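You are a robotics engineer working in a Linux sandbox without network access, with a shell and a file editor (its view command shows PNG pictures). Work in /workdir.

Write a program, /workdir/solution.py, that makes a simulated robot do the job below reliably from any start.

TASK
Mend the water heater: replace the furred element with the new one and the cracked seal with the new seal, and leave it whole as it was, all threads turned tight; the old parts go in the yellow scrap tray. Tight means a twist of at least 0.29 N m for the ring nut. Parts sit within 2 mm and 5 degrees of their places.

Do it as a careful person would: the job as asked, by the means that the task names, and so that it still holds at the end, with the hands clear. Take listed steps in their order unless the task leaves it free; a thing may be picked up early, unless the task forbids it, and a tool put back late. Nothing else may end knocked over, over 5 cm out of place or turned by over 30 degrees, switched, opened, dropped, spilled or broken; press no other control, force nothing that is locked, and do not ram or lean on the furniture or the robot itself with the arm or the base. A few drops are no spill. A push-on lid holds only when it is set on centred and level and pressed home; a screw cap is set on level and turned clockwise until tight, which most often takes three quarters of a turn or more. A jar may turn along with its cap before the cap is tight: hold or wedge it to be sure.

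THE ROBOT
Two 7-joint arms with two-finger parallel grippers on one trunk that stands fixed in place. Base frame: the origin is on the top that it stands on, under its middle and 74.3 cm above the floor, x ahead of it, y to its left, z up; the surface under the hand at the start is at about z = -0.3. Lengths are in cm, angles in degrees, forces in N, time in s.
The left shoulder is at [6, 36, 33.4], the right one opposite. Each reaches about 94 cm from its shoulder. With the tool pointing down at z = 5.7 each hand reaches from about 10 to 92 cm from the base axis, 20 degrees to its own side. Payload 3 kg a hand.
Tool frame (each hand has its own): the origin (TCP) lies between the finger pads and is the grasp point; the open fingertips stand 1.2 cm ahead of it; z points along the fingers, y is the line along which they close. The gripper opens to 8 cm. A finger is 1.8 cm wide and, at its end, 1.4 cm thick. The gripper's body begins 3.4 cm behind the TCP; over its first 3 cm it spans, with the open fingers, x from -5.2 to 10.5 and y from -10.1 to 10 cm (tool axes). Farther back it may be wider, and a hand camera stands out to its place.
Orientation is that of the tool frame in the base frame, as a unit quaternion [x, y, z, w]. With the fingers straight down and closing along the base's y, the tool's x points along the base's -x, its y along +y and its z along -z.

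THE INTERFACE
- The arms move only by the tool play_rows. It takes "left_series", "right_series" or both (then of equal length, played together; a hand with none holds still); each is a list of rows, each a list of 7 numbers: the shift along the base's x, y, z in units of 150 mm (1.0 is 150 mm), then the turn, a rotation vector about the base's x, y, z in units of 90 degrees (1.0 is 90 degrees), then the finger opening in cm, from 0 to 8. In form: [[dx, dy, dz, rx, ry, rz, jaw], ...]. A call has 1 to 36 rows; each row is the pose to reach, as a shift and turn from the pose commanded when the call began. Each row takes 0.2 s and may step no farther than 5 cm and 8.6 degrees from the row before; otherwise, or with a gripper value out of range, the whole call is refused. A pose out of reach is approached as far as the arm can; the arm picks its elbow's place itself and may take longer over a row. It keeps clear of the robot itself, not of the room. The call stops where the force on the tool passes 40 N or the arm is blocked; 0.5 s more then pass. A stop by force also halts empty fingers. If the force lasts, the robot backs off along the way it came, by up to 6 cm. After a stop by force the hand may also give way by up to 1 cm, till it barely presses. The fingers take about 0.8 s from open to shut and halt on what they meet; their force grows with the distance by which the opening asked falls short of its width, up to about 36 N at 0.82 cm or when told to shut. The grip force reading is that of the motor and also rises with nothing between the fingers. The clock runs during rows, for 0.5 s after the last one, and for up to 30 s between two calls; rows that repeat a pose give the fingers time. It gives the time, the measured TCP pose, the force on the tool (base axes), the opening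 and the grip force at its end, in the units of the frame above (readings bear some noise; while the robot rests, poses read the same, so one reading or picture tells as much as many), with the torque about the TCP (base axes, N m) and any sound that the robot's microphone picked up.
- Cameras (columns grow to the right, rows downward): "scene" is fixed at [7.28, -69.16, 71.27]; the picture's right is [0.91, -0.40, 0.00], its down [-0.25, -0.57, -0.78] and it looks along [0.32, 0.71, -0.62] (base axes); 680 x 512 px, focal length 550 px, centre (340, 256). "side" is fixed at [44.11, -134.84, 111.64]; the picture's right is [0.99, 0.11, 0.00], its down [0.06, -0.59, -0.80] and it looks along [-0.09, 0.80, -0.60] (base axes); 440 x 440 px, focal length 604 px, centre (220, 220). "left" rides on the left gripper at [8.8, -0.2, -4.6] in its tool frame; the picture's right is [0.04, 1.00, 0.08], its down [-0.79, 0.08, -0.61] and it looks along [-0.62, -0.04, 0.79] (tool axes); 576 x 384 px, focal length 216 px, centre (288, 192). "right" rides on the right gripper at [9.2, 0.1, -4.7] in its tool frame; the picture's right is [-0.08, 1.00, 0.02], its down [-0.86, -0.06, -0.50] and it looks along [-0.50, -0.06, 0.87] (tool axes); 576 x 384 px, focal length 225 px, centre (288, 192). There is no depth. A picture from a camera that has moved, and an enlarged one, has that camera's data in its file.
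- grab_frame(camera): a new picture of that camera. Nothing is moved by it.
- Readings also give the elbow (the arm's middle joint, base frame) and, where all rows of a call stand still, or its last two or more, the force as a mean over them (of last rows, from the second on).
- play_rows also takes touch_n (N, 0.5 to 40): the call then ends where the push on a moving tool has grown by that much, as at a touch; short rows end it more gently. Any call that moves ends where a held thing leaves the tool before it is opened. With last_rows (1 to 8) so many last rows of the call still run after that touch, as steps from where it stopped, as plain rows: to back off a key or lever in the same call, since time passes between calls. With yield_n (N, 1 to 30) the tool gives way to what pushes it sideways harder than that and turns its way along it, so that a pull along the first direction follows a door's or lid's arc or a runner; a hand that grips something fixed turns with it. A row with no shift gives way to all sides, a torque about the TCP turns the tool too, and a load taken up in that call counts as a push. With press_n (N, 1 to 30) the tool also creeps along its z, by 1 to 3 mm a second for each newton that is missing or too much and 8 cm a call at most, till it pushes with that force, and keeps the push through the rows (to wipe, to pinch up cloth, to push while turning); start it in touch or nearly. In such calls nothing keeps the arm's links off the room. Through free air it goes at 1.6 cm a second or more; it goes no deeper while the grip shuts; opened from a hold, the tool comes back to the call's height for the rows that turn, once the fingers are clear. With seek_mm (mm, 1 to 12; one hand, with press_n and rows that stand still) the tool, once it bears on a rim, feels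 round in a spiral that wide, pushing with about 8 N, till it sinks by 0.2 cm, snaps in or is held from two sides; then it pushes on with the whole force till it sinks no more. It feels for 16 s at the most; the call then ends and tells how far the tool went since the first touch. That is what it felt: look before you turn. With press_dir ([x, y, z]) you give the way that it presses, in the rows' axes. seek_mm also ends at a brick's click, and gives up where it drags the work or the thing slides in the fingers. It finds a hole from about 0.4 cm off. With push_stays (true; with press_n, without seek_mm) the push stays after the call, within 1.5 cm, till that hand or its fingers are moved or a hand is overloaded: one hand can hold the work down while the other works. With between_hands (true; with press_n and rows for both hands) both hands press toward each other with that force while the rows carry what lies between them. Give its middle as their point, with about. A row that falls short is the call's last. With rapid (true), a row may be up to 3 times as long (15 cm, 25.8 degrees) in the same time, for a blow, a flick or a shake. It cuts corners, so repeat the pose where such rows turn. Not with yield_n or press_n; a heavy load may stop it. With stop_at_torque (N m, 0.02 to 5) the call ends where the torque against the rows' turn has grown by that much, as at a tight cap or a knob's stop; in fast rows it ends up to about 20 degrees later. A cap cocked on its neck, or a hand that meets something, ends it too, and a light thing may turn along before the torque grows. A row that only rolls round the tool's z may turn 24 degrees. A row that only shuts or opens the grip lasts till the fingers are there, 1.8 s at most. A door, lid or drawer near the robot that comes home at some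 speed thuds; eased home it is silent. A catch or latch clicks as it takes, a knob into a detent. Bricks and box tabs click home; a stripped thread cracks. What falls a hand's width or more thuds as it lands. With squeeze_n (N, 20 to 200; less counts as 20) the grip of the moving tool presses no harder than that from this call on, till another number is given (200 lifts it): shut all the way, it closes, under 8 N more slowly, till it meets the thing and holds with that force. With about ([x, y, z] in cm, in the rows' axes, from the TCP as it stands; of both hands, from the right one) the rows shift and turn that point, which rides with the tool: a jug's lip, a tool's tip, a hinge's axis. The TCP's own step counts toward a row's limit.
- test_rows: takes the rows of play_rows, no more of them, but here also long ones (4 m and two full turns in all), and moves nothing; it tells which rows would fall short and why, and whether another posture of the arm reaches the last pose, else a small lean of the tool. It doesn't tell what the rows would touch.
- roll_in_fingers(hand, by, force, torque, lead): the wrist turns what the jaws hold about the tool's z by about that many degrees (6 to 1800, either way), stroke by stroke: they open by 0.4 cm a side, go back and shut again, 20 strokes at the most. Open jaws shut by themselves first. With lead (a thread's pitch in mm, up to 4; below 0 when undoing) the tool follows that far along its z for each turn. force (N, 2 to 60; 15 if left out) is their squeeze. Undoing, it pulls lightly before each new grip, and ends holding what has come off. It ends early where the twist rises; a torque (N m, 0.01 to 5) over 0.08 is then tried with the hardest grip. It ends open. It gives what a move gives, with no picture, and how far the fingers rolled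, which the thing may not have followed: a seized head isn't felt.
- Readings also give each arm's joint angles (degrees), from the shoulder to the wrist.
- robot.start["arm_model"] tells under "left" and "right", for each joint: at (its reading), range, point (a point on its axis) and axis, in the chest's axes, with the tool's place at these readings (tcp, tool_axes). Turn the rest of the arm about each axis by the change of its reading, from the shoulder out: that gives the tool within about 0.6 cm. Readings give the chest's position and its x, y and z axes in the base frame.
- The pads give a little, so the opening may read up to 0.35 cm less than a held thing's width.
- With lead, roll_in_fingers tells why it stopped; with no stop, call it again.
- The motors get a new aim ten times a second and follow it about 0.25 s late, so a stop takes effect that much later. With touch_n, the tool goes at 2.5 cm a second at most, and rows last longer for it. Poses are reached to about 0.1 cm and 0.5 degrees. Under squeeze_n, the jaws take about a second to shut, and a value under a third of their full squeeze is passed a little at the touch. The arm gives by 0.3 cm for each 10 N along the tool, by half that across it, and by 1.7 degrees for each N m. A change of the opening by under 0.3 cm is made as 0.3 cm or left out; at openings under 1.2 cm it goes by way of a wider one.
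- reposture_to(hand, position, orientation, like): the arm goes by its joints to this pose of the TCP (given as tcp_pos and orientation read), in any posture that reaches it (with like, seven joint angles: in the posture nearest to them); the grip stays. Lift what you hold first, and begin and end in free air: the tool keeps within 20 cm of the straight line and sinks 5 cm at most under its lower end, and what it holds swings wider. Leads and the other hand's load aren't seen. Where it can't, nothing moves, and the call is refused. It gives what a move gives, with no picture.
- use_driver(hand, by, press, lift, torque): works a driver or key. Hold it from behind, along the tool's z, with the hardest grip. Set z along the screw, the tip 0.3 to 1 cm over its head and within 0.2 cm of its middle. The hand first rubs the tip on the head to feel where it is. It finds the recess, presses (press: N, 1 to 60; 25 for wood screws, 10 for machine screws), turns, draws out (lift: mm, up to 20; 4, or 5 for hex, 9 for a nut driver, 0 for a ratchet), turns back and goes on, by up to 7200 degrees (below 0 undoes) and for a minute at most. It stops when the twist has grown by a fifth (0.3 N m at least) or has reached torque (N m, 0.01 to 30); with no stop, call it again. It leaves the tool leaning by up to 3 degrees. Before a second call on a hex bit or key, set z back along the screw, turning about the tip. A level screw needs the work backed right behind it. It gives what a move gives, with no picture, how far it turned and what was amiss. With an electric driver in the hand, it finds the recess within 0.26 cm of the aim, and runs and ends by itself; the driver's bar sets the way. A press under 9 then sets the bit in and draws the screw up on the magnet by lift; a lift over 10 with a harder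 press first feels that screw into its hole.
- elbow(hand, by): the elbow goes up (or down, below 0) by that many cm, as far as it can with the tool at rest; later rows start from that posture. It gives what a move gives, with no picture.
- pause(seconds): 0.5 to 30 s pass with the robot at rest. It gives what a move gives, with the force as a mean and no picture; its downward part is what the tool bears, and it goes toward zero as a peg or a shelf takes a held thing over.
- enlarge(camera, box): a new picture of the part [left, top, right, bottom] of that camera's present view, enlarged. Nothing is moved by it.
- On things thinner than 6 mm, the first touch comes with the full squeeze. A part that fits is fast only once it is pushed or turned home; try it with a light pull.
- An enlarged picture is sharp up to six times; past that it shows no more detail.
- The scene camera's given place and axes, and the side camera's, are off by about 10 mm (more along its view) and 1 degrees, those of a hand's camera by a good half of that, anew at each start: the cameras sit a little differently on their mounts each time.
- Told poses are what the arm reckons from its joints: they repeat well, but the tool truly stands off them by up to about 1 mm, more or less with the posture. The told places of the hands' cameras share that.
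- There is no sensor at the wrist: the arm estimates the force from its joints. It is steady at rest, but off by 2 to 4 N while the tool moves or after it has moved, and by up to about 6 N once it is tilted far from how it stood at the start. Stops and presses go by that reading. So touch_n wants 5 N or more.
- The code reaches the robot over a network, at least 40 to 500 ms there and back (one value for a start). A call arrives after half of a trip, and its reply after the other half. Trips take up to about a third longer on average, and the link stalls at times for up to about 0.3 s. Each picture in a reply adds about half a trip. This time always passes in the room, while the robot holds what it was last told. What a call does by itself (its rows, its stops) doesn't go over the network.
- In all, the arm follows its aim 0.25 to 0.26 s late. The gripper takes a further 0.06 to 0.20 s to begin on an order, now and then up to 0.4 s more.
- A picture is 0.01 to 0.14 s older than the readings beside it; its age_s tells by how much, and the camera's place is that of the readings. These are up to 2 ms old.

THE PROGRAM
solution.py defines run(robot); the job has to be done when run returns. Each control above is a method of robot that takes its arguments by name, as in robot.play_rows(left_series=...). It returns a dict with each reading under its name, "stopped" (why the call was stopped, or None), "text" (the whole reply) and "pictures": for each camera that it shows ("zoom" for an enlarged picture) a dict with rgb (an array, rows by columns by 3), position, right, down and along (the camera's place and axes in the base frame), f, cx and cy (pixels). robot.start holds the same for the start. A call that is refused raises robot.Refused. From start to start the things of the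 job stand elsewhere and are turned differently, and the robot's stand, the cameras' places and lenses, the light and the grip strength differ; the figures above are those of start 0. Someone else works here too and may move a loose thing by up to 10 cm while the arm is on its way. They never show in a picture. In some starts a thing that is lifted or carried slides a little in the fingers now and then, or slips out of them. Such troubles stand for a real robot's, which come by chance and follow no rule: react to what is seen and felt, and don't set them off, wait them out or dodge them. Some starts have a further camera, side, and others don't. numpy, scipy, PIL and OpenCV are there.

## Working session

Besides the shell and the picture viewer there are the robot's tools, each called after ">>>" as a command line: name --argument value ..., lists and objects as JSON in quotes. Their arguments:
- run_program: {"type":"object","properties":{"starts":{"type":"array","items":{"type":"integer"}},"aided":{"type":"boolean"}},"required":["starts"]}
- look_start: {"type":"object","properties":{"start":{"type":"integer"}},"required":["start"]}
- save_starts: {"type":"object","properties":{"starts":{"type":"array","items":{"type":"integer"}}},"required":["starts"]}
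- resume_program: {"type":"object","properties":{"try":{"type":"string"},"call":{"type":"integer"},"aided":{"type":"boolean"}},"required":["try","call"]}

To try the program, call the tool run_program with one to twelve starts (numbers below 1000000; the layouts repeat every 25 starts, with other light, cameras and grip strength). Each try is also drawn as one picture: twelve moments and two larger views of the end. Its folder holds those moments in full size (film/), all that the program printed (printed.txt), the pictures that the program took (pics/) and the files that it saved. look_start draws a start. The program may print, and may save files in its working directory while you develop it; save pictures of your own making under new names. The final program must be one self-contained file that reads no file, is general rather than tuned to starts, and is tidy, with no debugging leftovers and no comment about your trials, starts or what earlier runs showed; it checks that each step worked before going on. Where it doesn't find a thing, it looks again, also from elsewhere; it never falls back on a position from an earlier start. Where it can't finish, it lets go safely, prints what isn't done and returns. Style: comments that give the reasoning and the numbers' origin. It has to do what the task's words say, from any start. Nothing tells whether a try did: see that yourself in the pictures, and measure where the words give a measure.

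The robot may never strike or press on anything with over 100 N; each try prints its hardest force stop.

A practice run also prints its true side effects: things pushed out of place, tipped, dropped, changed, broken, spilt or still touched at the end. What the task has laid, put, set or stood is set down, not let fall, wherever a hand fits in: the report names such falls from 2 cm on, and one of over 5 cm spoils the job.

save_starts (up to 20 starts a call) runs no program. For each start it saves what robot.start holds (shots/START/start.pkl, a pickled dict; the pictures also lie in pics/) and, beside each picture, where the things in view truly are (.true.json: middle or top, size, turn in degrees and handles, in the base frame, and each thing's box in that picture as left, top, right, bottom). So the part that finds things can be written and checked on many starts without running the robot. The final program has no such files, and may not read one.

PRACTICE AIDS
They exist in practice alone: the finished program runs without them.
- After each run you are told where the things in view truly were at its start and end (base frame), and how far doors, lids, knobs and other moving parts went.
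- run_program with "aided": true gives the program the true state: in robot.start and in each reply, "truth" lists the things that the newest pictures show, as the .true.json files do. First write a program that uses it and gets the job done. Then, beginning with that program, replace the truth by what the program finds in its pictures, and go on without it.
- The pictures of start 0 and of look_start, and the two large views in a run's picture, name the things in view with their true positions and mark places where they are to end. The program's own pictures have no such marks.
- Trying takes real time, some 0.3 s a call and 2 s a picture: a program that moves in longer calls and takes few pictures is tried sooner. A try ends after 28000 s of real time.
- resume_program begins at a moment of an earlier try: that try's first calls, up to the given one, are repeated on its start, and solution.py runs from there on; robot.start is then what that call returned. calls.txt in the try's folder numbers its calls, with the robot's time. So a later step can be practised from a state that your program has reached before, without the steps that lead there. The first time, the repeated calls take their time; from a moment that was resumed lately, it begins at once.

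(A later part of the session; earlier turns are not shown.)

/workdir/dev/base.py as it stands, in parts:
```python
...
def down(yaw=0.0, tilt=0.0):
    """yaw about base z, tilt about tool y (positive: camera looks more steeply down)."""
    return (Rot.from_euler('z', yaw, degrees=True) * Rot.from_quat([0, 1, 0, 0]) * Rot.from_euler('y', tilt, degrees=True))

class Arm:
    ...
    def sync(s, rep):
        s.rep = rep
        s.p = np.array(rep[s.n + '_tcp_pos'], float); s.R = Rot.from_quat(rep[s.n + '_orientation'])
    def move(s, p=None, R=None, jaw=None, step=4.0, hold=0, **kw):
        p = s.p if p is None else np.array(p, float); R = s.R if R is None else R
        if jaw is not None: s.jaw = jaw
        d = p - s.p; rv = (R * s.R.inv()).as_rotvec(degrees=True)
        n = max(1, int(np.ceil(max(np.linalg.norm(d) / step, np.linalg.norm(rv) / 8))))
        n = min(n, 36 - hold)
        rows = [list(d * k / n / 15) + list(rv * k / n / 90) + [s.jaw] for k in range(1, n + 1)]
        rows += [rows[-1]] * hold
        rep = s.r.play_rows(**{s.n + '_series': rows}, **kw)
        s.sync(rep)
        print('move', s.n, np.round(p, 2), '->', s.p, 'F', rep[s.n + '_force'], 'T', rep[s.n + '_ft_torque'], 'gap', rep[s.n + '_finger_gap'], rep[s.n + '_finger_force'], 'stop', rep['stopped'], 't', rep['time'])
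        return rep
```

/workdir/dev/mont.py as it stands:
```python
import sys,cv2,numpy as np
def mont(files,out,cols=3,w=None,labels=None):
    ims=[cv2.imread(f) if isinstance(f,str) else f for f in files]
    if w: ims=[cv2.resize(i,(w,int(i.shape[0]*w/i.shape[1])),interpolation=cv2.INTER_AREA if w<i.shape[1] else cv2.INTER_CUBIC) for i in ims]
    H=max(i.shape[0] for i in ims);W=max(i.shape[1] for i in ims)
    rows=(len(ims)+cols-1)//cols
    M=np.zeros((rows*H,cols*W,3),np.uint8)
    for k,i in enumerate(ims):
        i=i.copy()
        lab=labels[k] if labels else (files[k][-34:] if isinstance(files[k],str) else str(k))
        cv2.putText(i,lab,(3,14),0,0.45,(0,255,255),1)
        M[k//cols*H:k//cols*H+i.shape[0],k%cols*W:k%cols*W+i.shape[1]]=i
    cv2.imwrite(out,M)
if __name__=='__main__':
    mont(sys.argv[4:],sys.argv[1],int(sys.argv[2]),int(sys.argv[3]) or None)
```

View /tmp/m.png

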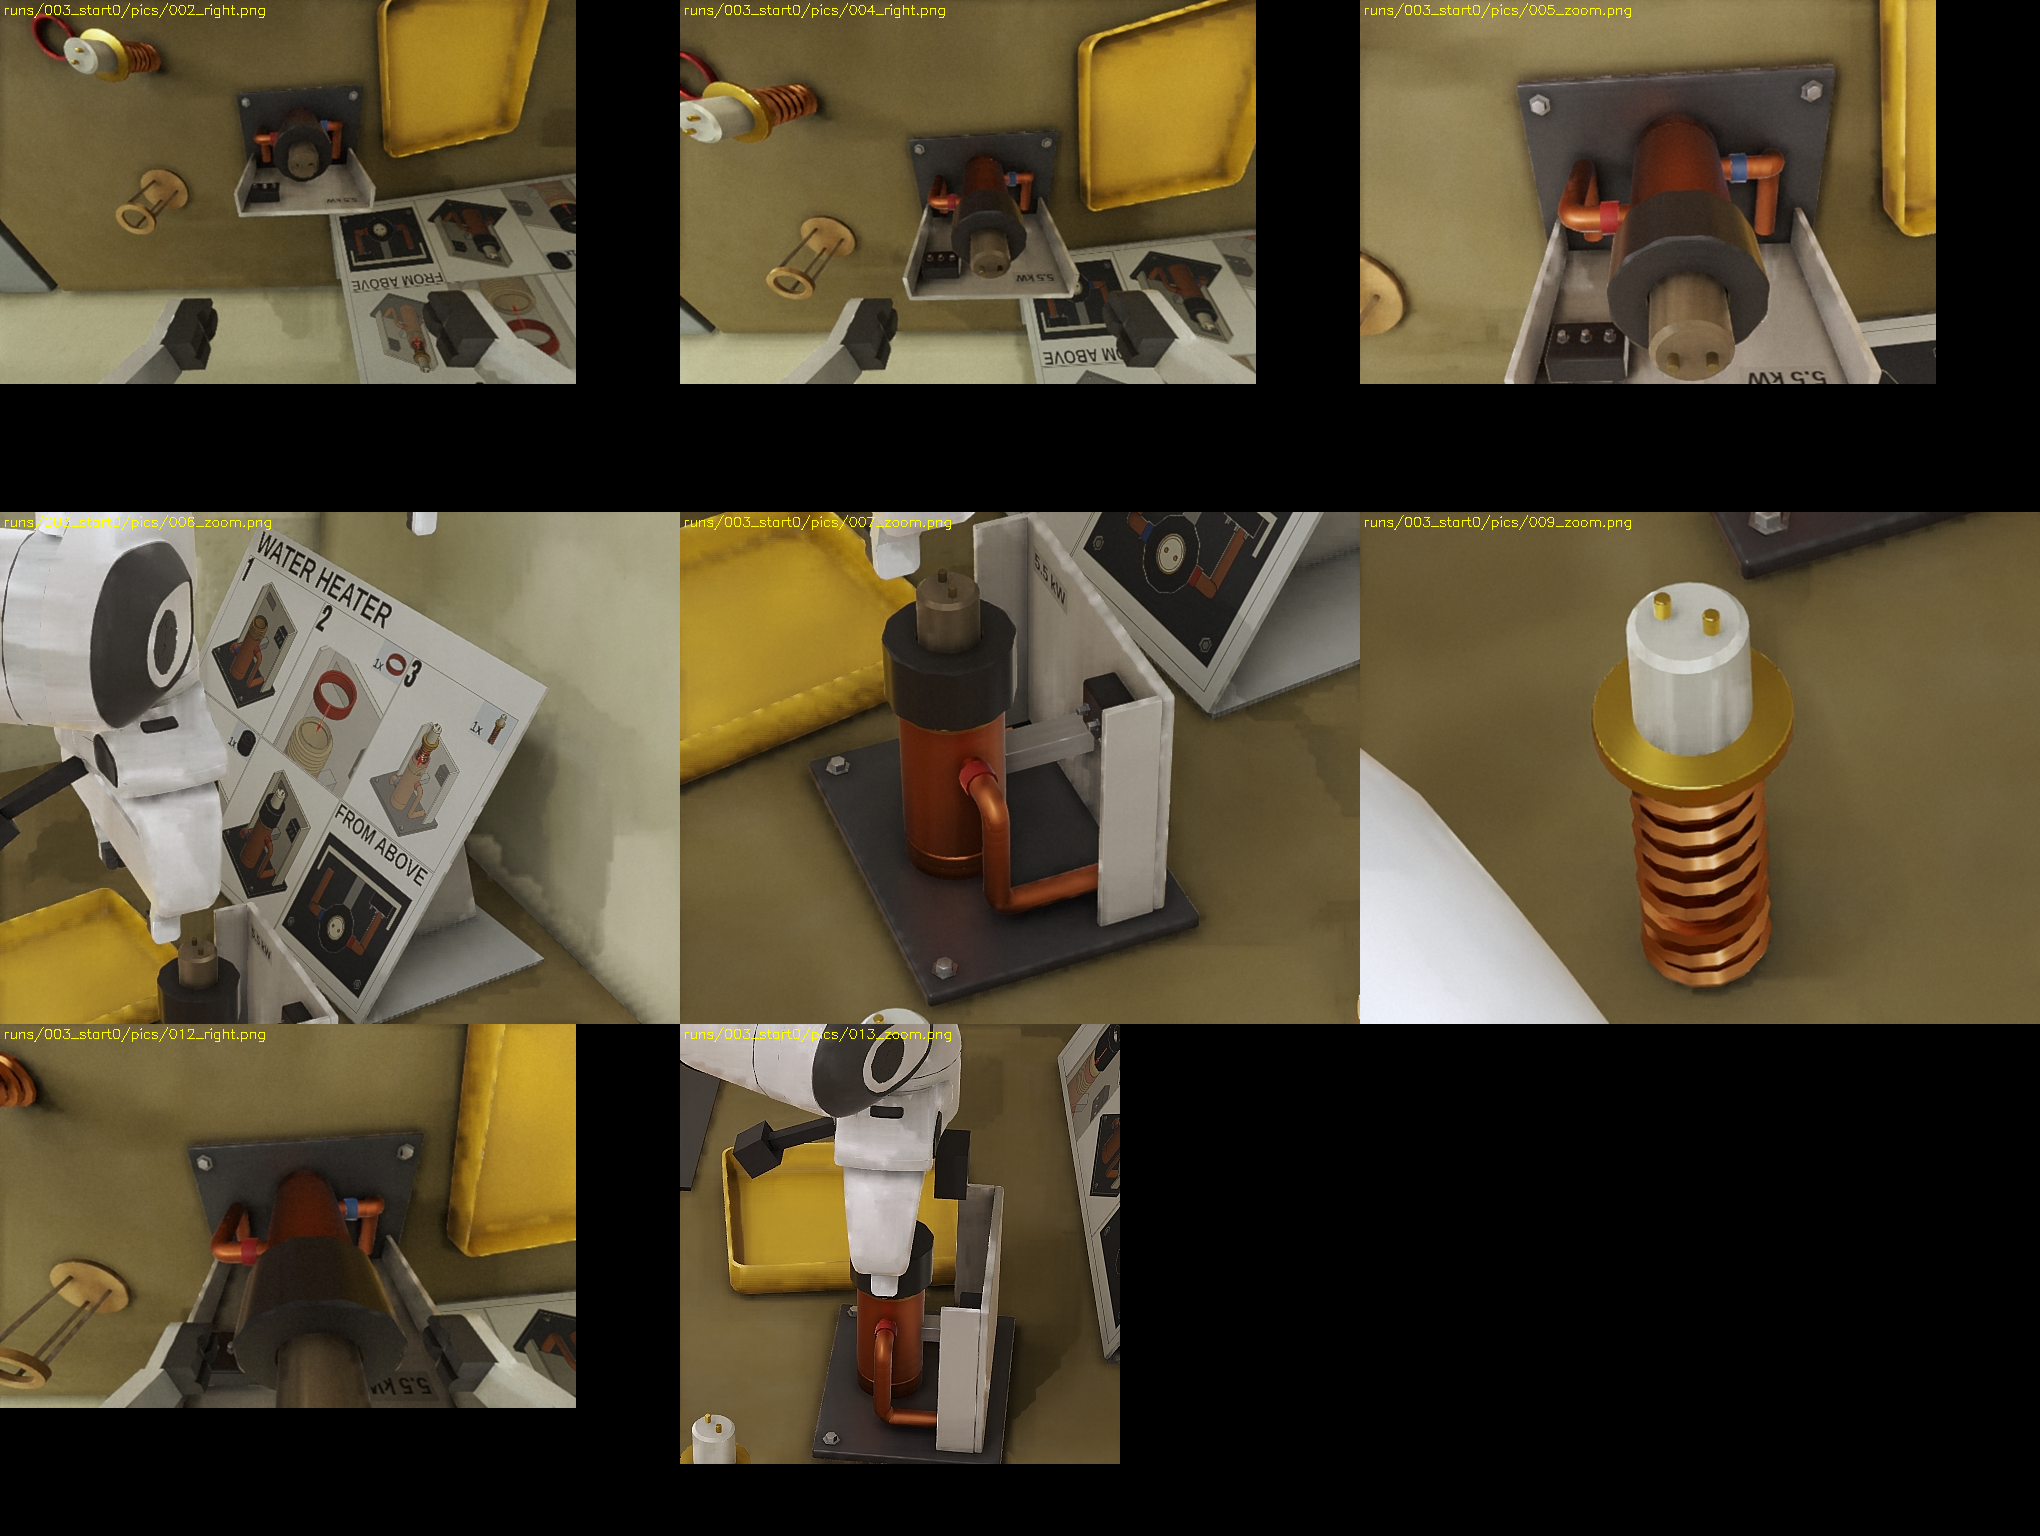

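```bash
cd /workdir && cat dev/base.py > solution.py; cat >> solution.py <<'E'
def short(r):
    print(' | '.join(l for l in r['text'].split('\n') if not l.startswith(('left', 'chest', 'right_elbow'))))
def tr(robot, names=('ring nut','furred element','cracked seal')):
    r = robot.grab_frame(camera='scene')
    print([(t['name'], t['centre'], t['yaw'], t['tilt'], t['foot_top_z'], t['size']) for t in r['truth'] if t['name'] in names])
def run(robot):
    T = {t['name']: t for t in robot.start['truth']}
    a = Arm(robot, 'right')
    c = np.array(T['ring nut']['centre'])
    a.move([c[0], c[1], 22], down(0, 0))
    a.move([c[0], c[1], 12.9], down(0, 0), step=1.5, hold=2)
    for k in range(6):
        r = robot.roll_in_fingers(hand='right', by=-180, lead=-3, force=30, torque=1.5); short(r); a.sync(r)
        tr(robot)
        if r['right_finger_force'] > 5: break
    robot.enlarge(camera='side', box=[180, 160, 290, 270])
E
```

```text
(no output)
```

>>> run_program --starts '[0]' --aided true

```text
start 0: the program ran to its end; ended at 121 s after 15 calls; force stops 0; side effects: the hand isn't clear of wj ht old element; wj ht nut was turned back after it was tightened; picture: runs/004_start0/film.png
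truly, at the start (base frame, cm): new seal middle [21.3, -27.7, 0.1], turned -154.0 degrees; new element middle [24.3, -16.7, 5.7], turned 133.0 degrees; ring nut middle [34.1, 2.6, 11.6], turned -91.0 degrees; furred element middle [34.1, 2.6, 10.1], turned -91.0 degrees; yellow scrap tray top [28.9, 22.1, 0.1], turned -80.0 degrees; leaflet middle [57.1, 29.4, 13.2], turned -84.0 degrees; element stand middle [44.1, -21.7, 4.2], turned -4.0 degrees
truly, at the end (base frame, cm): new seal middle [21.3, -27.7, 0.1], turned -154.0 degrees; new element middle [24.3, -16.7, 5.7], turned 133.0 degrees; ring nut middle [34.1, 2.6, 12.5], turned -89.0 degrees; furred element middle [34.1, 2.6, 10.1], turned -91.0 degrees; yellow scrap tray top [28.9, 22.1, 0.1], turned -80.0 degrees; yellow scrap tray middle [28.9, 22.1, 1.1], turned -80.0 degrees; element stand middle [44.1, -21.7, 4.2], turned -4.0 degrees; leaflet middle [57.1, 29.4, 13.2], turned -84.0 degrees
force: [0.1, -1.1, -0.4] | right_mean force: [0.1, -1.06, -0.32] | right_ft_torque: [0.02, 0.05, -0.09] | right_finger_gap: 7.38 | right_finger_force: 0.1 | right_joint angles: [-2.2, 15.8, 53.6, 140.8, -24.4, 32.3, -108.8] | fingers rolled: -180.0 | strokes: 3
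[('ring nut', [34.1, 2.6, 11.9], -91.0, 0, [10.3, 13.4], [5.9, 5.9, 3.2]), ('furred element', [34.1, 2.6, 10.1], -91.0, 0, [4.1, 16.0], [4.7, 4.7, 12.0])]
time: 58.2 | right_tcp_pos: [34.11, 2.61, 13.31] | right_orientation: [1.0, 0.002, 0.002, 0.003] | right_force: [1.3, 0.7, 0.1] | right_mean force: [1.37, 0.69, 0.1] | right_ft_torque: [-0.1, 0.19, -0.1] | right_finger_gap: 7.38 | right_finger_force: 0.2 | right_joint angles: [-1.9, 15.3, 53.4, 140.9, -24.0, 32.2, -109.0] | fingers rolled: -180.0 | strokes: 3
[('ring nut', [34.1, 2.6, 12.0], 89.0, 0, [10.4, 13.6], [5.9, 5.9, 3.2]), ('furred element', [34.1, 2.6, 10.1], -91.0, 0, [4.1, 16.0], [4.7, 4.7, 12.0])]
time: 79.3 | right_tcp_pos: [34.12, 2.59, 13.42] | right_orientation: [1.0, 0.003, 0.003, 0.002] | right_force: [0.6, 0.3, 0.3] | right_mean force: [0.53, 0.23, 0.25] | right_ft_torque: [-0.17, 0.07, -0.04] | right_finger_gap: 7.38 | right_finger_force: 0.1 | right_joint angles: [-1.6, 14.8, 53.2, 141.1, -23.5, 32.1, -109.4] | fingers rolled: -180.0 | strokes: 3
[('ring nut', [34.1, 2.6, 12.2], -91.0, 0, [10.6, 13.8], [5.9, 5.9, 3.2]), ('furred element', [34.1, 2.6, 10.1], -91.0, 0, [4.1, 16.0], [4.7, 4.7, 12.0])]
time: 99.9 | right_tcp_pos: [34.13, 2.61, 13.54] | right_orientation: [1.0, 0.008, 0.006, -0.002] | right_force: [1.1, -0.6, 1.1] | right_mean force: [1.11, -0.54, 1.07] | right_ft_torque: [-0.03, 0.17, -0.02] | right_finger_gap: 7.38 | right_finger_force: 0.1 | right_joint angles: [-1.6, 14.3, 53.1, 141.5, -23.1, 31.3, -110.4] | fingers rolled: -180.0 | strokes: 3
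[('ring nut', [34.1, 2.6, 12.3], 90.0, 0, [10.7, 13.9], [5.9, 5.9, 3.2]), ('furred element', [34.1, 2.6, 10.1], -91.0, 0, [4.1, 16.0], [4.7, 4.7, 12.0])]
time: 120.5 | right_tcp_pos: [34.11, 2.59, 13.75] | right_orientation: [1.0, 0.012, 0.005, -0.008] | right_force: [1.0, -0.6, -0.4] | right_mean force: [0.94, -0.68, -0.38] | right_ft_torque: [-0.06, 0.2, -0.08] | right_finger_gap: 7.38 | right_finger_force: 0.1 | right_joint angles: [-2.0, 13.6, 53.4, 142.0, -21.6, 30.5, -112.1] | fingers rolled: -180.0 | strokes: 3
[('ring nut', [34.1, 2.6, 12.5], -89.0, 0, [10.9, 14.1], [5.9, 5.9, 3.2]), ('furred element', [34.1, 2.6, 10.1], -91.0, 0, [4.1, 16.0], [4.7, 4.7, 12.0])]
```

```bash
cd /workdir && cat $(ls -d runs/* | tail -1)/printed.txt
```

```text
move right [34.1  2.6 22. ] -> [34.04  2.62 21.99] F [0.6, -1.2, 0.1] T [0.08, 0.03, -0.07] gap 7.99 0.1 stop None t 3.0
move right [34.1  2.6 12.9] -> [34.16  2.57 12.89] F [1.5, -0.4, 1.4] T [0.02, 0.08, 0.07] gap 7.99 0.1 stop None t 5.4
time: 16.7 | right_tcp_pos: [34.12, 2.61, 13.03] | right_orientation: [1.0, 0.001, 0.0, 0.0] | right_force: [0.5, -0.7, -0.3] | right_mean force: [0.48, -0.72, -0.3] | right_ft_torque: [-0.07, 0.11, 0.0] | right_finger_gap: 7.38 | right_finger_force: 0.2 | right_joint angles: [-2.4, 16.1, 53.6, 141.0, -25.0, 31.8, -108.4] | fingers rolled: -180.0 | strokes: 2
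[('ring nut', [34.1, 2.6, 11.7], 89.0, 0, [10.1, 13.3], [5.9, 5.9, 3.2]), ('furred element', [34.1, 2.6, 10.1], -91.0, 0, [4.1, 16.0], [4.7, 4.7, 12.0])]
time: 37.6 | right_tcp_pos: [34.11, 2.6, 13.16] | right_orientation: [1.0, 0.002, -0.001, 0.002] | right_force: [0.1, -1.1, -0.4] | right_mean force: [0.1, -1.06, -0.32] | right_ft_torque: [0.02, 0.05, -0.09] | right_finger_gap: 7.38 | right_finger_force: 0.1 | right_joint angles: [-2.2, 15.8, 53.6, 140.8, -24.4, 32.3, -108.8] | fingers rolled: -180.0 | strokes: 3
[('ring nut', [34.1, 2.6, 11.9], -91.0, 0, [10.3, 13.4], [5.9, 5.9, 3.2]), ('furred element', [34.1, 2.6, 10.1], -91.0, 0, [4.1, 16.0], [4.7, 4.7, 12.0])]
time: 58.2 | right_tcp_pos: [34.11, 2.61, 13.31] | right_orientation: [1.0, 0.002, 0.002, 0.003] | right_force: [1.3, 0.7, 0.1] | right_mean force: [1.37, 0.69, 0.1] | right_ft_torque: [-0.1, 0.19, -0.1] | right_finger_gap: 7.38 | right_finger_force: 0.2 | right_joint angles: [-1.9, 15.3, 53.4, 140.9, -24.0, 32.2, -109.0] | fingers rolled: -180.0 | strokes: 3
[('ring nut', [34.1, 2.6, 12.0], 89.0, 0, [10.4, 13.6], [5.9, 5.9, 3.2]), ('furred element', [34.1, 2.6, 10.1], -91.0, 0, [4.1, 16.0], [4.7, 4.7, 12.0])]
time: 79.3 | right_tcp_pos: [34.12, 2.59, 13.42] | right_orientation: [1.0, 0.003, 0.003, 0.002] | right_force: [0.6, 0.3, 0.3] | right_mean force: [0.53, 0.23, 0.25] | right_ft_torque: [-0.17, 0.07, -0.04] | right_finger_gap: 7.38 | right_finger_force: 0.1 | right_joint angles: [-1.6, 14.8, 53.2, 141.1, -23.5, 32.1, -109.4] | fingers rolled: -180.0 | strokes: 3
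[('ring nut', [34.1, 2.6, 12.2], -91.0, 0, [10.6, 13.8], [5.9, 5.9, 3.2]), ('furred element', [34.1, 2.6, 10.1], -91.0, 0, [4.1, 16.0], [4.7, 4.7, 12.0])]
time: 99.9 | right_tcp_pos: [34.13, 2.61, 13.54] | right_orientation: [1.0, 0.008, 0.006, -0.002] | right_force: [1.1, -0.6, 1.1] | right_mean force: [1.11, -0.54, 1.07] | right_ft_torque: [-0.03, 0.17, -0.02] | right_finger_gap: 7.38 | right_finger_force: 0.1 | right_joint angles: [-1.6, 14.3, 53.1, 141.5, -23.1, 31.3, -110.4] | fingers rolled: -180.0 | strokes: 3
[('ring nut', [34.1, 2.6, 12.3], 90.0, 0, [10.7, 13.9], [5.9, 5.9, 3.2]), ('furred element', [34.1, 2.6, 10.1], -91.0, 0, [4.1, 16.0], [4.7, 4.7, 12.0])]
time: 120.5 | right_tcp_pos: [34.11, 2.59, 13.75] | right_orientation: [1.0, 0.012, 0.005, -0.008] | right_force: [1.0, -0.6, -0.4] | right_mean force: [0.94, -0.68, -0.38] | right_ft_torque: [-0.06, 0.2, -0.08] | right_finger_gap: 7.38 | right_finger_force: 0.1 | right_joint angles: [-2.0, 13.6, 53.4, 142.0, -21.6, 30.5, -112.1] | fingers rolled: -180.0 | strokes: 3
[('ring nut', [34.1, 2.6, 12.5], -89.0, 0, [10.9, 14.1], [5.9, 5.9, 3.2]), ('furred element', [34.1, 2.6, 10.1], -91.0, 0, [4.1, 16.0], [4.7, 4.7, 12.0])]
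```

```bash
cd /workdir && cat >> dev/base.py <<'E'
def short(r):
    print(' | '.join(l.replace('right_','') for l in r['text'].split('\n') if not l.startswith(('left', 'chest', 'right_elbow'))))
def tr(robot, names=('ring nut','furred element','cracked seal'), cam='scene'):
    r = robot.grab_frame(camera=cam)
    print([(t['name'], t['centre'], t['yaw'], t['tilt'], t['foot_top_z'], t['size']) for t in r['truth'] if t['name'] in names])
    return {t['name']: t for t in r['truth']}
def zoom_at(robot, cam, pic, P, half):
    d = np.array(P) - pic['position']; z = d @ pic['along']
    u = pic['cx'] + pic['f'] * (d @ pic['right']) / z; v = pic['cy'] + pic['f'] * (d @ pic['down']) / z; h = pic['f'] * half / z
    return robot.enlarge(camera=cam, box=[int(u - h), int(v - h), int(u + h), int(v + h)])
E
cat dev/base.py > solution.py; cat >> solution.py <<'E'
def run(robot):
    a = Arm(robot, 'right')
    r = robot.roll_in_fingers(hand='right', by=-1800, lead=-3, force=30, torque=1.5); short(r); a.sync(r)
    print({k:v for k,v in r.items() if k not in ('text','truth')})
    tr(robot)
    robot.enlarge(camera='side', box=[180, 160, 290, 270])
E
```

```text
(no output)
```

>>> resume_program --try "004_start0" --call 14 --aided true

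```text
start 0: the program ran to its end; ended at 141 s after 3 calls; force stops 0; side effects: wj ht nut is still touched; picture: runs/005_start0/film.png
truly, at the start (base frame, cm): new seal middle [21.3, -27.7, 0.1], turned -154.0 degrees; new element middle [24.3, -16.7, 5.7], turned 133.0 degrees; ring nut middle [34.1, 2.6, 11.6], turned -91.0 degrees; furred element middle [34.1, 2.6, 10.1], turned -91.0 degrees; yellow scrap tray top [28.9, 22.1, 0.1], turned -80.0 degrees; leaflet middle [57.1, 29.4, 13.2], turned -84.0 degrees; element stand middle [44.1, -21.7, 4.2], turned -4.0 degrees
truly, at the end (base frame, cm): new seal middle [21.3, -27.7, 0.1], turned -154.0 degrees; new element middle [24.3, -16.7, 5.7], turned 133.0 degrees; ring nut middle [34.1, 2.6, 13.2], turned -168.0 degrees; furred element middle [34.1, 2.6, 10.1], turned -91.0 degrees; cracked seal middle [34.1, 2.6, 11.6], turned -91.0 degrees; yellow scrap tray top [28.9, 22.1, 0.1], turned -80.0 degrees; yellow scrap tray middle [28.9, 22.1, 1.1], turned -80.0 degrees; element stand middle [44.1, -21.7, 4.2], turned -4.0 degrees; leaflet middle [57.1, 29.4, 13.2], turned -84.0 degrees
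time: 140.3 | tcp_pos: [34.15, 2.57, 14.52] | orientation: [0.632, 0.775, 0.007, -0.006] | force: [0.9, -0.8, -0.8] | ft_torque: [-0.04, 0.14, -0.02] | finger_gap: 5.87 | finger_force: 27.3 | joint angles: [-23.1, 27.3, 73.5, 139.7, -42.7, 39.4, -198.0] | fingers rolled: -280.0 | strokes: 3 | stopped: it has come off its thread and is still held
{'stopped': 'it has come off its thread and is still held', 'time': 140.3, 'left_tcp_pos': [59.64, 24.72, 36.66], 'left_orientation': [-0.001, 1.0, 0.0, 0.0], 'left_force': [-0.1, -0.2, 0.0], 'left_ft_torque': [0.05, -0.13, 0.03], 'left_finger_gap': 7.99, 'left_finger_force': 0.0, 'left_joint angles': [7.4, -1.3, 4.4, 114.9, 0.1, 66.4, 11.9], 'left_elbow': [13.38, 34.4, 65.2], 'right_tcp_pos': [34.15, 2.57, 14.52], 'right_orientation': [0.632, 0.775, 0.007, -0.006], 'right_force': [0.9, -0.8, -0.8], 'right_ft_torque': [-0.04, 0.14, -0.02], 'right_finger_gap': 5.87, 'right_finger_force': 27.3, 'right_joint angles': [-23.1, 27.3, 73.5, 139.7, -42.7, 39.4, -198.0], 'right_elbow': [24.4, -35.21, 60.41], 'chest position': [0.01, 0.03, 33.39], 'chest axes': [[1.0, 0.0, 0.0], [0.0, 1.0, 0.0], [0.0, 0.0, 1.0]], 'fingers rolled': -280.0, 'strokes': 3, 'pictures': {}}
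[('ring nut', [34.1, 2.6, 13.2], -168.0, 2, [11.5, 15.0], [5.9, 5.9, 3.2]), ('furred element', [34.1, 2.6, 10.1], -91.0, 0, [4.1, 16.0], [4.7, 4.7, 12.0])]
```

```bash
cd /workdir && cat dev/base.py > solution.py; cat >> solution.py <<'E'
def run(robot):
    a = Arm(robot, 'right'); a.jaw = 0
    sc = robot.grab_frame(camera='scene')['pictures']['scene']
    sd = robot.grab_frame(camera='side')['pictures']['side']
    a.move(a.p + [0, 0, 8], step=0.7)
    a.move([27, -8, 24], down(-150))
    a.move([27, -8, 24], down(0))
    a.move([36, -33, 24], down(0))
    a.move([36, -33, 4], down(0), step=2)
    a.move([36, -33, 2], down(0), step=.3, touch_n=6)
    a.move(jaw=8)
    a.move([36, -33, 24], down(0))
    zoom_at(robot, 'scene', sc, [34.1, 2.6, 12], 7)
    zoom_at(robot, 'side', sd, [34.1, 2.6, 12], 9)
    a.move([32, 2.6, 24], down(0))
    p = robot.grab_frame(camera='right')['pictures']['right']
    zoom_at(robot, 'right', p, [34.1, 2.6, 13], 4)
    a.move([34.1, 2.6, 22], down(0))
    a.move([34.1, 2.6, 14.3], down(0), step=1, hold=2)
    a.move(jaw=0, squeeze_n=200)
    p = robot.grab_frame(camera='right')['pictures']['right']
    a.move([34.1, 2.6, 15.3], down(0), step=.3)
    tr(robot)
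    a.move([34.1, 2.6, 25], down(0), step=.7)
    tr(robot)
    zoom_at(robot, 'scene', sc, [34.1, 2.6, 17], 9)
    zoom_at(robot, 'side', sd, [34.1, 2.6, 17], 9)
    p = robot.grab_frame(camera='right')['pictures']['right']
    a.move([30, 19, 28], down(0))
    a.move([30, 19, 12], down(0), step=2)
    a.move([30, 19, 9], down(0), step=.3, touch_n=6)
    a.move(jaw=8)
    a.move([30, 19, 24], down(0))
    zoom_at(robot, 'scene', sc, [34.1, 2.6, 11], 6)
    a.move([34.1, 2.6, 20], down(0))
    p = robot.grab_frame(camera='right')['pictures']['right']
    zoom_at(robot, 'right', p, [34.1, 2.6, 11.6], 4)
    tr(robot)
E
```

```text
(no output)
```

>>> resume_program --try "005_start0" --call 15 --aided true

```text
start 0: the program ran to its end; ended at 169 s after 36 calls; force stops 0; side effects: wj ht nut was dropped, not set down; picture: runs/006_start0/film.png
truly, at the start (base frame, cm): new seal middle [21.3, -27.7, 0.1], turned -154.0 degrees; new element middle [24.3, -16.7, 5.7], turned 133.0 degrees; ring nut middle [34.1, 2.6, 11.6], turned -91.0 degrees; furred element middle [34.1, 2.6, 10.1], turned -91.0 degrees; yellow scrap tray top [28.9, 22.1, 0.1], turned -80.0 degrees; leaflet middle [57.1, 29.4, 13.2], turned -84.0 degrees; element stand middle [44.1, -21.7, 4.2], turned -4.0 degrees
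truly, at the end (base frame, cm): new seal middle [21.3, -27.7, 0.1], turned -154.0 degrees; new element middle [24.3, -16.7, 5.7], turned 133.0 degrees; ring nut middle [27.0, -9.1, 1.3], turned -128.0 degrees; furred element middle [34.1, 2.6, 10.1], turned -91.0 degrees; cracked seal middle [34.1, 2.6, 11.6], turned -91.0 degrees; yellow scrap tray top [28.9, 22.1, 0.1], turned -80.0 degrees; leaflet middle [57.1, 29.4, 13.2], turned -84.0 degrees; element stand middle [44.1, -21.7, 4.2], turned -4.0 degrees; yellow scrap tray middle [28.9, 22.1, 1.1], turned -80.0 degrees
.09 23.86] F [0.4, -0.1, 0.6] T [-0.22, 0.08, 0.04] gap 5.87 35.9 stop None t 152.5
move right [26.71 -8.09 23.86] -> [26.72 -8.09 23.86] F [0.4, -0.3, 0.9] T [-0.2, 0.09, 0.04] gap 7.96 0.0 stop None t 153.7
move right [ 36. -33.  24.] -> [26.67 -8.19 23.86] F [0.4, -0.1, 1.0] T [-0.21, 0.13, 0.0] gap 7.96 0.0 stop None t 154.5
move right [32.   2.6 24. ] -> [26.63 -8.   23.86] F [0.6, -0.8, 0.6] T [-0.09, 0.12, -0.04] gap 7.96 0.1 stop None t 155.8
move right [34.1  2.6 22. ] -> [26.62 -7.9  23.85] F [0.7, -0.7, 0.5] T [-0.11, 0.18, -0.07] gap 7.96 0.0 stop None t 157.0
move right [34.1  2.6 14.3] -> [26.67 -7.78 23.84] F [0.4, -0.8, 0.7] T [-0.11, 0.12, -0.1] gap 7.96 0.0 stop None t 157.8
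move right [26.67 -7.78 23.84] -> [26.67 -7.78 23.84] F [0.5, -0.8, 0.6] T [-0.11, 0.12, -0.1] gap 0.0 25.1 stop None t 159.3
move right [34.1  2.6 15.3] -> [26.6  -7.37 23.71] F [0.7, -1.5, 0.8] T [0.07, 0.17, -0.15] gap 0.0 25.1 stop None t 160.5
[('ring nut', [27.0, -9.1, 1.3], -128.0, 0, [-0.3, 2.9], [5.9, 5.9, 3.2]), ('furred element', [34.1, 2.6, 10.1], -91.0, 0, [4.1, 16.0], [4.7, 4.7, 12.0]), ('cracked seal', [34.1, 2.6, 11.6], -91.0, 0, [11.1, 12.1], [4.8, 4.8, 0.9])]
move right [34.1  2.6 25. ] -> [26.58 -7.14 23.64] F [0.6, -1.2, 1.1] T [0.12, 0.12, -0.16] gap 0.0 25.3 stop None t 161.6
[('ring nut', [27.0, -9.1, 1.3], -128.0, 0, [-0.3, 2.9], [5.9, 5.9, 3.2]), ('furred element', [34.1, 2.6, 10.1], -91.0, 0, [4.1, 16.0], [4.7, 4.7, 12.0]), ('cracked seal', [34.1, 2.6, 11.6], -91.0, 0, [11.1, 12.1], [4.8, 4.8, 0.9])]
move right [30. 19. 28.] -> [26.56 -6.16 23.91] F [1.1, -1.2, -0.3] T [-0.05, 0.1, -0.1] gap 0.0 25.6 stop None t 163.2
move right [30. 19. 12.] -> [26.41 -5.16 23.55] F [0.6, -1.7, 0.3] T [0.07, -0.03, -0.01] gap 0.0 25.0 stop None t 164.0
move right [30. 19.  9.] -> [26.34 -4.45 23.18] F [0.9, -2.6, 1.2] T [0.22, 0.01, 0.03] gap 0.0 25.7 stop None t 165.2
move right [26.34 -4.45 23.18] -> [26.34 -4.45 23.18] F [0.9, -2.6, 1.1] T [0.21, 0.0, 0.03] gap 7.99 0.0 stop None t 166.9
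move right [30. 19. 24.] -> [26.35 -3.9  23.19] F [0.6, -1.6, 1.1] T [0.03, 0.1, -0.01] gap 7.99 0.1 stop None t 167.7
move right [34.1  2.6 20. ] -> [26.32 -3.77 23.16] F [0.8, -1.2, 0.7] T [-0.04, 0.13, -0.03] gap 7.99 0.1 stop None t 168.8
[('ring nut', [27.0, -9.1, 1.3], -128.0, 0, [-0.3, 2.9], [5.9, 5.9, 3.2]), ('furred element', [34.1, 2.6, 10.1], -91.0, 0, [4.1, 16.0], [4.7, 4.7, 12.0]), ('cracked seal', [34.1, 2.6, 11.6], -91.0, 0, [11.1, 12.1], [4.8, 4.8, 0.9])]
```

```bash
cd /workdir && d=$(ls -d runs/* | tail -1); cat $d/printed.txt; cat runs/005_start0/calls.txt | tail -4; ls $d/pics | grep png
```

```text
move right [34.15  2.56 22.51] -> [34.12  2.52 22.52] F [0.1, -0.6, -1.5] T [-0.05, 0.05, -0.04] gap 5.87 36.0 stop None t 143.7
move right [27. -8. 24.] -> [26.98 -7.98 23.99] F [0.9, 0.0, 0.5] T [-0.11, 0.22, -0.03] gap 5.87 35.5 stop None t 146.2
move right [27. -8. 24.] -> [26.84 -7.82 24.09] F [1.3, -1.9, 0.2] T [-0.07, 0.1, 0.0] gap 5.87 34.8 stop None t 149.9
move right [ 36. -33.  24.] -> [26.78 -7.92 24.05] F [0.9, -1.6, 0.4] T [-0.13, 0.12, -0.02] gap 5.87 35.4 stop None t 150.8
move right [ 36. -33.   4.] -> [26.75 -7.99 23.94] F [1.2, -0.6, 0.9] T [-0.21, 0.19, -0.01] gap 5.87 35.8 stop None t 151.6
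move right [ 36. -33.   2.] -> [26.71 -8.09 23.86] F [0.4, -0.1, 0.6] T [-0.22, 0.08, 0.04] gap 5.87 35.9 stop None t 152.5
move right [26.71 -8.09 23.86] -> [26.72 -8.09 23.86] F [0.4, -0.3, 0.9] T [-0.2, 0.09, 0.04] gap 7.96 0.0 stop None t 153.7
move right [ 36. -33.  24.] -> [26.67 -8.19 23.86] F [0.4, -0.1, 1.0] T [-0.21, 0.13, 0.0] gap 7.96 0.0 stop None t 154.5
move right [32.   2.6 24. ] -> [26.63 -8.   23.86] F [0.6, -0.8, 0.6] T [-0.09, 0.12, -0.04] gap 7.96 0.1 stop None t 155.8
move right [34.1  2.6 22. ] -> [26.62 -7.9  23.85] F [0.7, -0.7, 0.5] T [-0.11, 0.18, -0.07] gap 7.96 0.0 stop None t 157.0
move right [34.1  2.6 14.3] -> [26.67 -7.78 23.84] F [0.4, -0.8, 0.7] T [-0.11, 0.12, -0.1] gap 7.96 0.0 stop None t 157.8
move right [26.67 -7.78 23.84] -> [26.67 -7.78 23.84] F [0.5, -0.8, 0.6] T [-0.11, 0.12, -0.1] gap 0.0 25.1 stop None t 159.3
move right [34.1  2.6 15.3] -> [26.6  -7.37 23.71] F [0.7, -1.5, 0.8] T [0.07, 0.17, -0.15] gap 0.0 25.1 stop None t 160.5
[('ring nut', [27.0, -9.1, 1.3], -128.0, 0, [-0.3, 2.9], [5.9, 5.9, 3.2]), ('furred element', [34.1, 2.6, 10.1], -91.0, 0, [4.1, 16.0], [4.7, 4.7, 12.0]), ('cracked seal', [34.1, 2.6, 11.6], -91.0, 0, [11.1, 12.1], [4.8, 4.8, 0.9])]
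move right [34.1  2.6 25. ] -> [26.58 -7.14 23.64] F [0.6, -1.2, 1.1] T [0.12, 0.12, -0.16] gap 0.0 25.3 stop None t 161.6
[('ring nut', [27.0, -9.1, 1.3], -128.0, 0, [-0.3, 2.9], [5.9, 5.9, 3.2]), ('furred element', [34.1, 2.6, 10.1], -91.0, 0, [4.1, 16.0], [4.7, 4.7, 12.0]), ('cracked seal', [34.1, 2.6, 11.6], -91.0, 0, [11.1, 12.1], [4.8, 4.8, 0.9])]
move right [30. 19. 28.] -> [26.56 -6.16 23.91] F [1.1, -1.2, -0.3] T [-0.05, 0.1, -0.1] gap 0.0 25.6 stop None t 163.2
move right [30. 19. 12.] -> [26.41 -5.16 23.55] F [0.6, -1.7, 0.3] T [0.07, -0.03, -0.01] gap 0.0 25.0 stop None t 164.0
move right [30. 19.  9.] -> [26.34 -4.45 23.18] F [0.9, -2.6, 1.2] T [0.22, 0.01, 0.03] gap 0.0 25.7 stop None t 165.2
move right [26.34 -4.45 23.18] -> [26.34 -4.45 23.18] F [0.9, -2.6, 1.1] T [0.21, 0.0, 0.03] gap 7.99 0.0 stop None t 166.9
move right [30. 19. 24.] -> [26.35 -3.9  23.19] F [0.6, -1.6, 1.1] T [0.03, 0.1, -0.01] gap 7.99 0.1 stop None t 167.7
move right [34.1  2.6 20. ] -> [26.32 -3.77 23.16] F [0.8, -1.2, 0.7] T [-0.04, 0.13, -0.03] gap 7.99 0.1 stop None t 168.8
[('ring nut', [27.0, -9.1, 1.3], -128.0, 0, [-0.3, 2.9], [5.9, 5.9, 3.2]), ('furred element', [34.1, 2.6, 10.1], -91.0, 0, [4.1, 16.0], [4.7, 4.7, 12.0]), ('cracked seal', [34.1, 2.6, 11.6], -91.0, 0, [11.1, 12.1], [4.8, 4.8, 0.9])]
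14 120.6 s grab_frame
15 140.3 s roll_in_fingers
16 140.4 s grab_frame
17 140.6 s enlarge
026_scene.png
027_side.png
037_zoom.png
038_zoom.png
040_right.png
041_zoom.png
046_right.png
048_scene.png
050_scene.png
051_zoom.png
052_zoom.png
053_right.png
059_zoom.png
061_right.png
062_zoom.png
063_scene.png
```

```bash
cd /workdir && sed -i 's/    a.move(\[27, -8, 24\], down(0))/    a.move([27, -8, 24], down(90)); a.move([27, -8, 24], down(0))/' solution.py && sed -i "s/'t', rep\['time'\])/'t', rep['time'], 'q', np.round(rep[s.n+'_joint angles']).astype(int))/" solution.py dev/base.py
```

```text
(no output)
```

>>> resume_program --try "005_start0" --call 15 --aided true

```text
start 0: the program ran to its end; ended at 191 s after 37 calls; force stops 0; side effects: none; picture: runs/007_start0/film.png
truly, at the start (base frame, cm): new seal middle [21.3, -27.7, 0.1], turned -154.0 degrees; new element middle [24.3, -16.7, 5.7], turned 133.0 degrees; ring nut middle [34.1, 2.6, 11.6], turned -91.0 degrees; furred element middle [34.1, 2.6, 10.1], turned -91.0 degrees; yellow scrap tray top [28.9, 22.1, 0.1], turned -80.0 degrees; leaflet middle [57.1, 29.4, 13.2], turned -84.0 degrees; element stand middle [44.1, -21.7, 4.2], turned -4.0 degrees
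truly, at the end (base frame, cm): new seal middle [21.3, -27.7, 0.1], turned -154.0 degrees; new element middle [24.3, -16.7, 5.7], turned 133.0 degrees; ring nut middle [36.0, -33.0, 1.3], turned -90.0 degrees; furred element middle [30.0, 19.0, 6.0], turned -91.0 degrees; cracked seal middle [34.1, 2.6, 11.6], turned -91.0 degrees; yellow scrap tray top [28.9, 22.1, 0.1], turned -80.0 degrees; yellow scrap tray middle [28.9, 22.1, 1.1], turned -80.0 degrees; leaflet middle [57.1, 29.4, 13.2], turned -84.0 degrees; element stand middle [44.1, -21.7, 4.2], turned -4.0 degrees
.0] T [-0.11, 0.01, -0.02] gap 7.96 0.1 stop None t 169.1 q [ -9  -6  63 140   7  43  48]
move right [34.1  2.6 14.3] -> [34.12  2.62 14.23] F [0.6, 0.2, 0.7] T [-0.1, 0.15, -0.01] gap 7.96 0.0 stop None t 171.8 q [ -4  14  55 141 -21  33  69]
move right [34.12  2.62 14.23] -> [34.12  2.62 14.22] F [0.7, 0.0, 0.6] T [-0.05, 0.15, -0.01] gap 2.74 35.7 stop None t 173.2 q [ -4  14  55 141 -21  33  69]
move right [34.1  2.6 15.3] -> [34.11  2.66 15.22] F [1.4, 0.0, -3.8] T [-0.05, 0.22, -0.19] gap 2.74 35.9 stop None t 174.9 q [ -5  12  57 141 -18  34  67]
[('ring nut', [36.0, -33.0, 1.3], -90.0, 0, [-0.3, 2.9], [5.9, 5.9, 3.2]), ('furred element', [34.1, 2.6, 11.1], -91.0, 0, [5.0, 17.1], [4.7, 4.7, 12.0]), ('cracked seal', [34.1, 2.6, 11.6], -91.0, 0, [11.1, 12.1], [4.8, 4.8, 0.9])]
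move right [34.1  2.6 25. ] -> [34.05  2.51 25.09] F [1.8, -0.4, -2.8] T [-0.06, 0.2, -0.07] gap 2.77 35.4 stop None t 178.5 q [ -8 -13  62 138  15  49  42]
[('ring nut', [36.0, -33.0, 1.3], -90.0, 0, [-0.3, 2.9], [5.9, 5.9, 3.2]), ('furred element', [34.0, 2.5, 20.9], -91.0, 0, [14.9, 26.9], [4.7, 4.7, 12.0]), ('cracked seal', [34.1, 2.6, 11.6], -91.0, 0, [11.1, 12.1], [4.8, 4.8, 0.9])]
move right [30. 19. 28.] -> [30.07 19.08 27.93] F [0.3, -0.9, -2.2] T [-0.04, 0.1, 0.06] gap 2.77 36.2 stop None t 181.1 q [ 11  23  61 110 -23  61  82]
move right [30. 19. 12.] -> [30.03 18.91 12.01] F [0.4, -0.8, -1.1] T [-0.1, 0.11, -0.08] gap 2.77 36.2 stop None t 183.4 q [ 21  38  48 114 -39  46  92]
move right [30. 19.  9.] -> [30.   18.97 10.21] F [2.1, -1.7, -1.7] T [0.03, 0.22, 0.01] gap 2.77 35.4 stop stopped in row 9 (right hand): the force on the tool changed by as much as was asked; the commanded pose now lies on the row's line, as far along as the tool got t 185.8 q [ 23  39  45 114 -40  44  92]
move right [30.   18.97 10.21] -> [30.01 19.   10.21] F [2.3, -1.6, -0.5] T [-0.04, 0.27, 0.01] gap 7.99 0.0 stop None t 187.3 q [ 23  39  45 114 -41  44  93]
move right [30. 19. 24.] -> [29.98 18.98 24.03] F [0.9, 0.2, -0.6] T [-0.17, 0.19, -0.07] gap 7.99 0.1 stop None t 188.7 q [ 13  26  58 113 -26  56  84]
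move right [34.1  2.6 20. ] -> [34.14  2.59 19.94] F [0.6, -0.9, 0.7] T [0.0, 0.09, -0.07] gap 7.99 0.0 stop None t 190.7 q [-20   0  74 141   1  40  54]
[('ring nut', [36.0, -33.0, 1.3], -90.0, 0, [-0.3, 2.9], [5.9, 5.9, 3.2]), ('furred element', [30.0, 19.0, 6.0], -91.0, 0, [0.1, 12.0], [4.7, 4.7, 12.0]), ('cracked seal', [34.1, 2.6, 11.6], -91.0, 0, [11.1, 12.1], [4.8, 4.8, 0.9])]
```

```bash
cd /workdir && d=$(ls -d runs/* | tail -1); head -14 $d/printed.txt; python3 dev/mont.py /tmp/m.png 3 0 $d/pics/*zoom.png $(ls $d/pics/*right.png | tail -3 | head -2)
```

```text
move right [34.15  2.56 22.51] -> [34.13  2.55 22.56] F [0.2, -0.4, -1.3] T [-0.08, 0.05, -0.03] gap 5.87 36.0 stop None t 143.7 q [ -41   33   96  138  -42   54 -198]
move right [27. -8. 24.] -> [27.02 -7.96 23.96] F [1.1, -0.5, 0.6] T [-0.08, 0.22, -0.02] gap 5.87 35.5 stop None t 146.2 q [ -80   40  130  159  -36   56 -129]
move right [27. -8. 24.] -> [26.97 -8.   24.  ] F [0.7, -1.5, 0.2] T [-0.14, 0.04, 0.0] gap 5.87 35.5 stop None t 149.8 q [-91  34 142 160 -26  51 -17]
move right [27. -8. 24.] -> [27.02 -8.03 24.06] F [0.3, -0.2, -0.6] T [-0.08, 0.03, -0.05] gap 5.87 35.2 stop None t 152.8 q [-92  34 143 160 -26  51  73]
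move right [ 36. -33.  24.] -> [ 35.95 -33.02  23.96] F [0.7, 0.0, -1.1] T [-0.08, 0.25, -0.02] gap 5.87 35.7 stop None t 154.9 q [-126   57  127  165  -46   67   42]
move right [ 36. -33.   4.] -> [ 36.02 -32.96   4.02] F [2.0, -1.8, 0.7] T [0.09, 0.29, 0.08] gap 5.87 35.9 stop None t 158.3 q [-36  13  26 165 -63   6  52]
move right [ 36. -33.   2.] -> [ 36.04 -33.     2.54] F [0.8, -0.5, 0.1] T [0.01, 0.19, -0.1] gap 5.87 36.1 stop stopped in row 7 (right hand): the force on the tool changed by as much as was asked; the commanded pose now lies on the row's line, as far along as the tool got t 160.3 q [-31  17  19 162 -74   6  61]
move right [ 36.04 -33.     2.54] -> [ 36.05 -33.     2.53] F [0.9, -0.6, 0.4] T [0.02, 0.2, -0.1] gap 7.96 0.0 stop None t 161.5 q [-31  17  19 162 -74   6  61]
move right [ 36. -33.  24.] -> [ 35.95 -32.99  24.02] F [1.1, -0.4, -0.2] T [-0.05, 0.1, -0.09] gap 7.96 0.1 stop None t 164.9 q [-10 -40  18 168  15  51  -5]
move right [32.   2.6 24. ] -> [32.    2.62 24.03] F [-0.2, -1.7, -0.6] T [0.1, 0.02, 0.04] gap 7.96 0.0 stop None t 167.9 q [ -4 -13  60 141  16  47  45]
move right [34.1  2.6 22. ] -> [34.07  2.58 22.05] F [-0.2, -0.5, 1.0] T [-0.11, 0.01, -0.02] gap 7.96 0.1 stop None t 169.1 q [ -9  -6  63 140   7  43  48]
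move right [34.1  2.6 14.3] -> [34.12  2.62 14.23] F [0.6, 0.2, 0.7] T [-0.1, 0.15, -0.01] gap 7.96 0.0 stop None t 171.8 q [ -4  14  55 141 -21  33  69]
move right [34.12  2.62 14.23] -> [34.12  2.62 14.22] F [0.7, 0.0, 0.6] T [-0.05, 0.15, -0.01] gap 2.74 35.7 stop None t 173.2 q [ -4  14  55 141 -21  33  69]
move right [34.1  2.6 15.3] -> [34.11  2.66 15.22] F [1.4, 0.0, -3.8] T [-0.05, 0.22, -0.19] gap 2.74 35.9 stop None t 174.9 q [ -5  12  57 141 -18  34  67]
```

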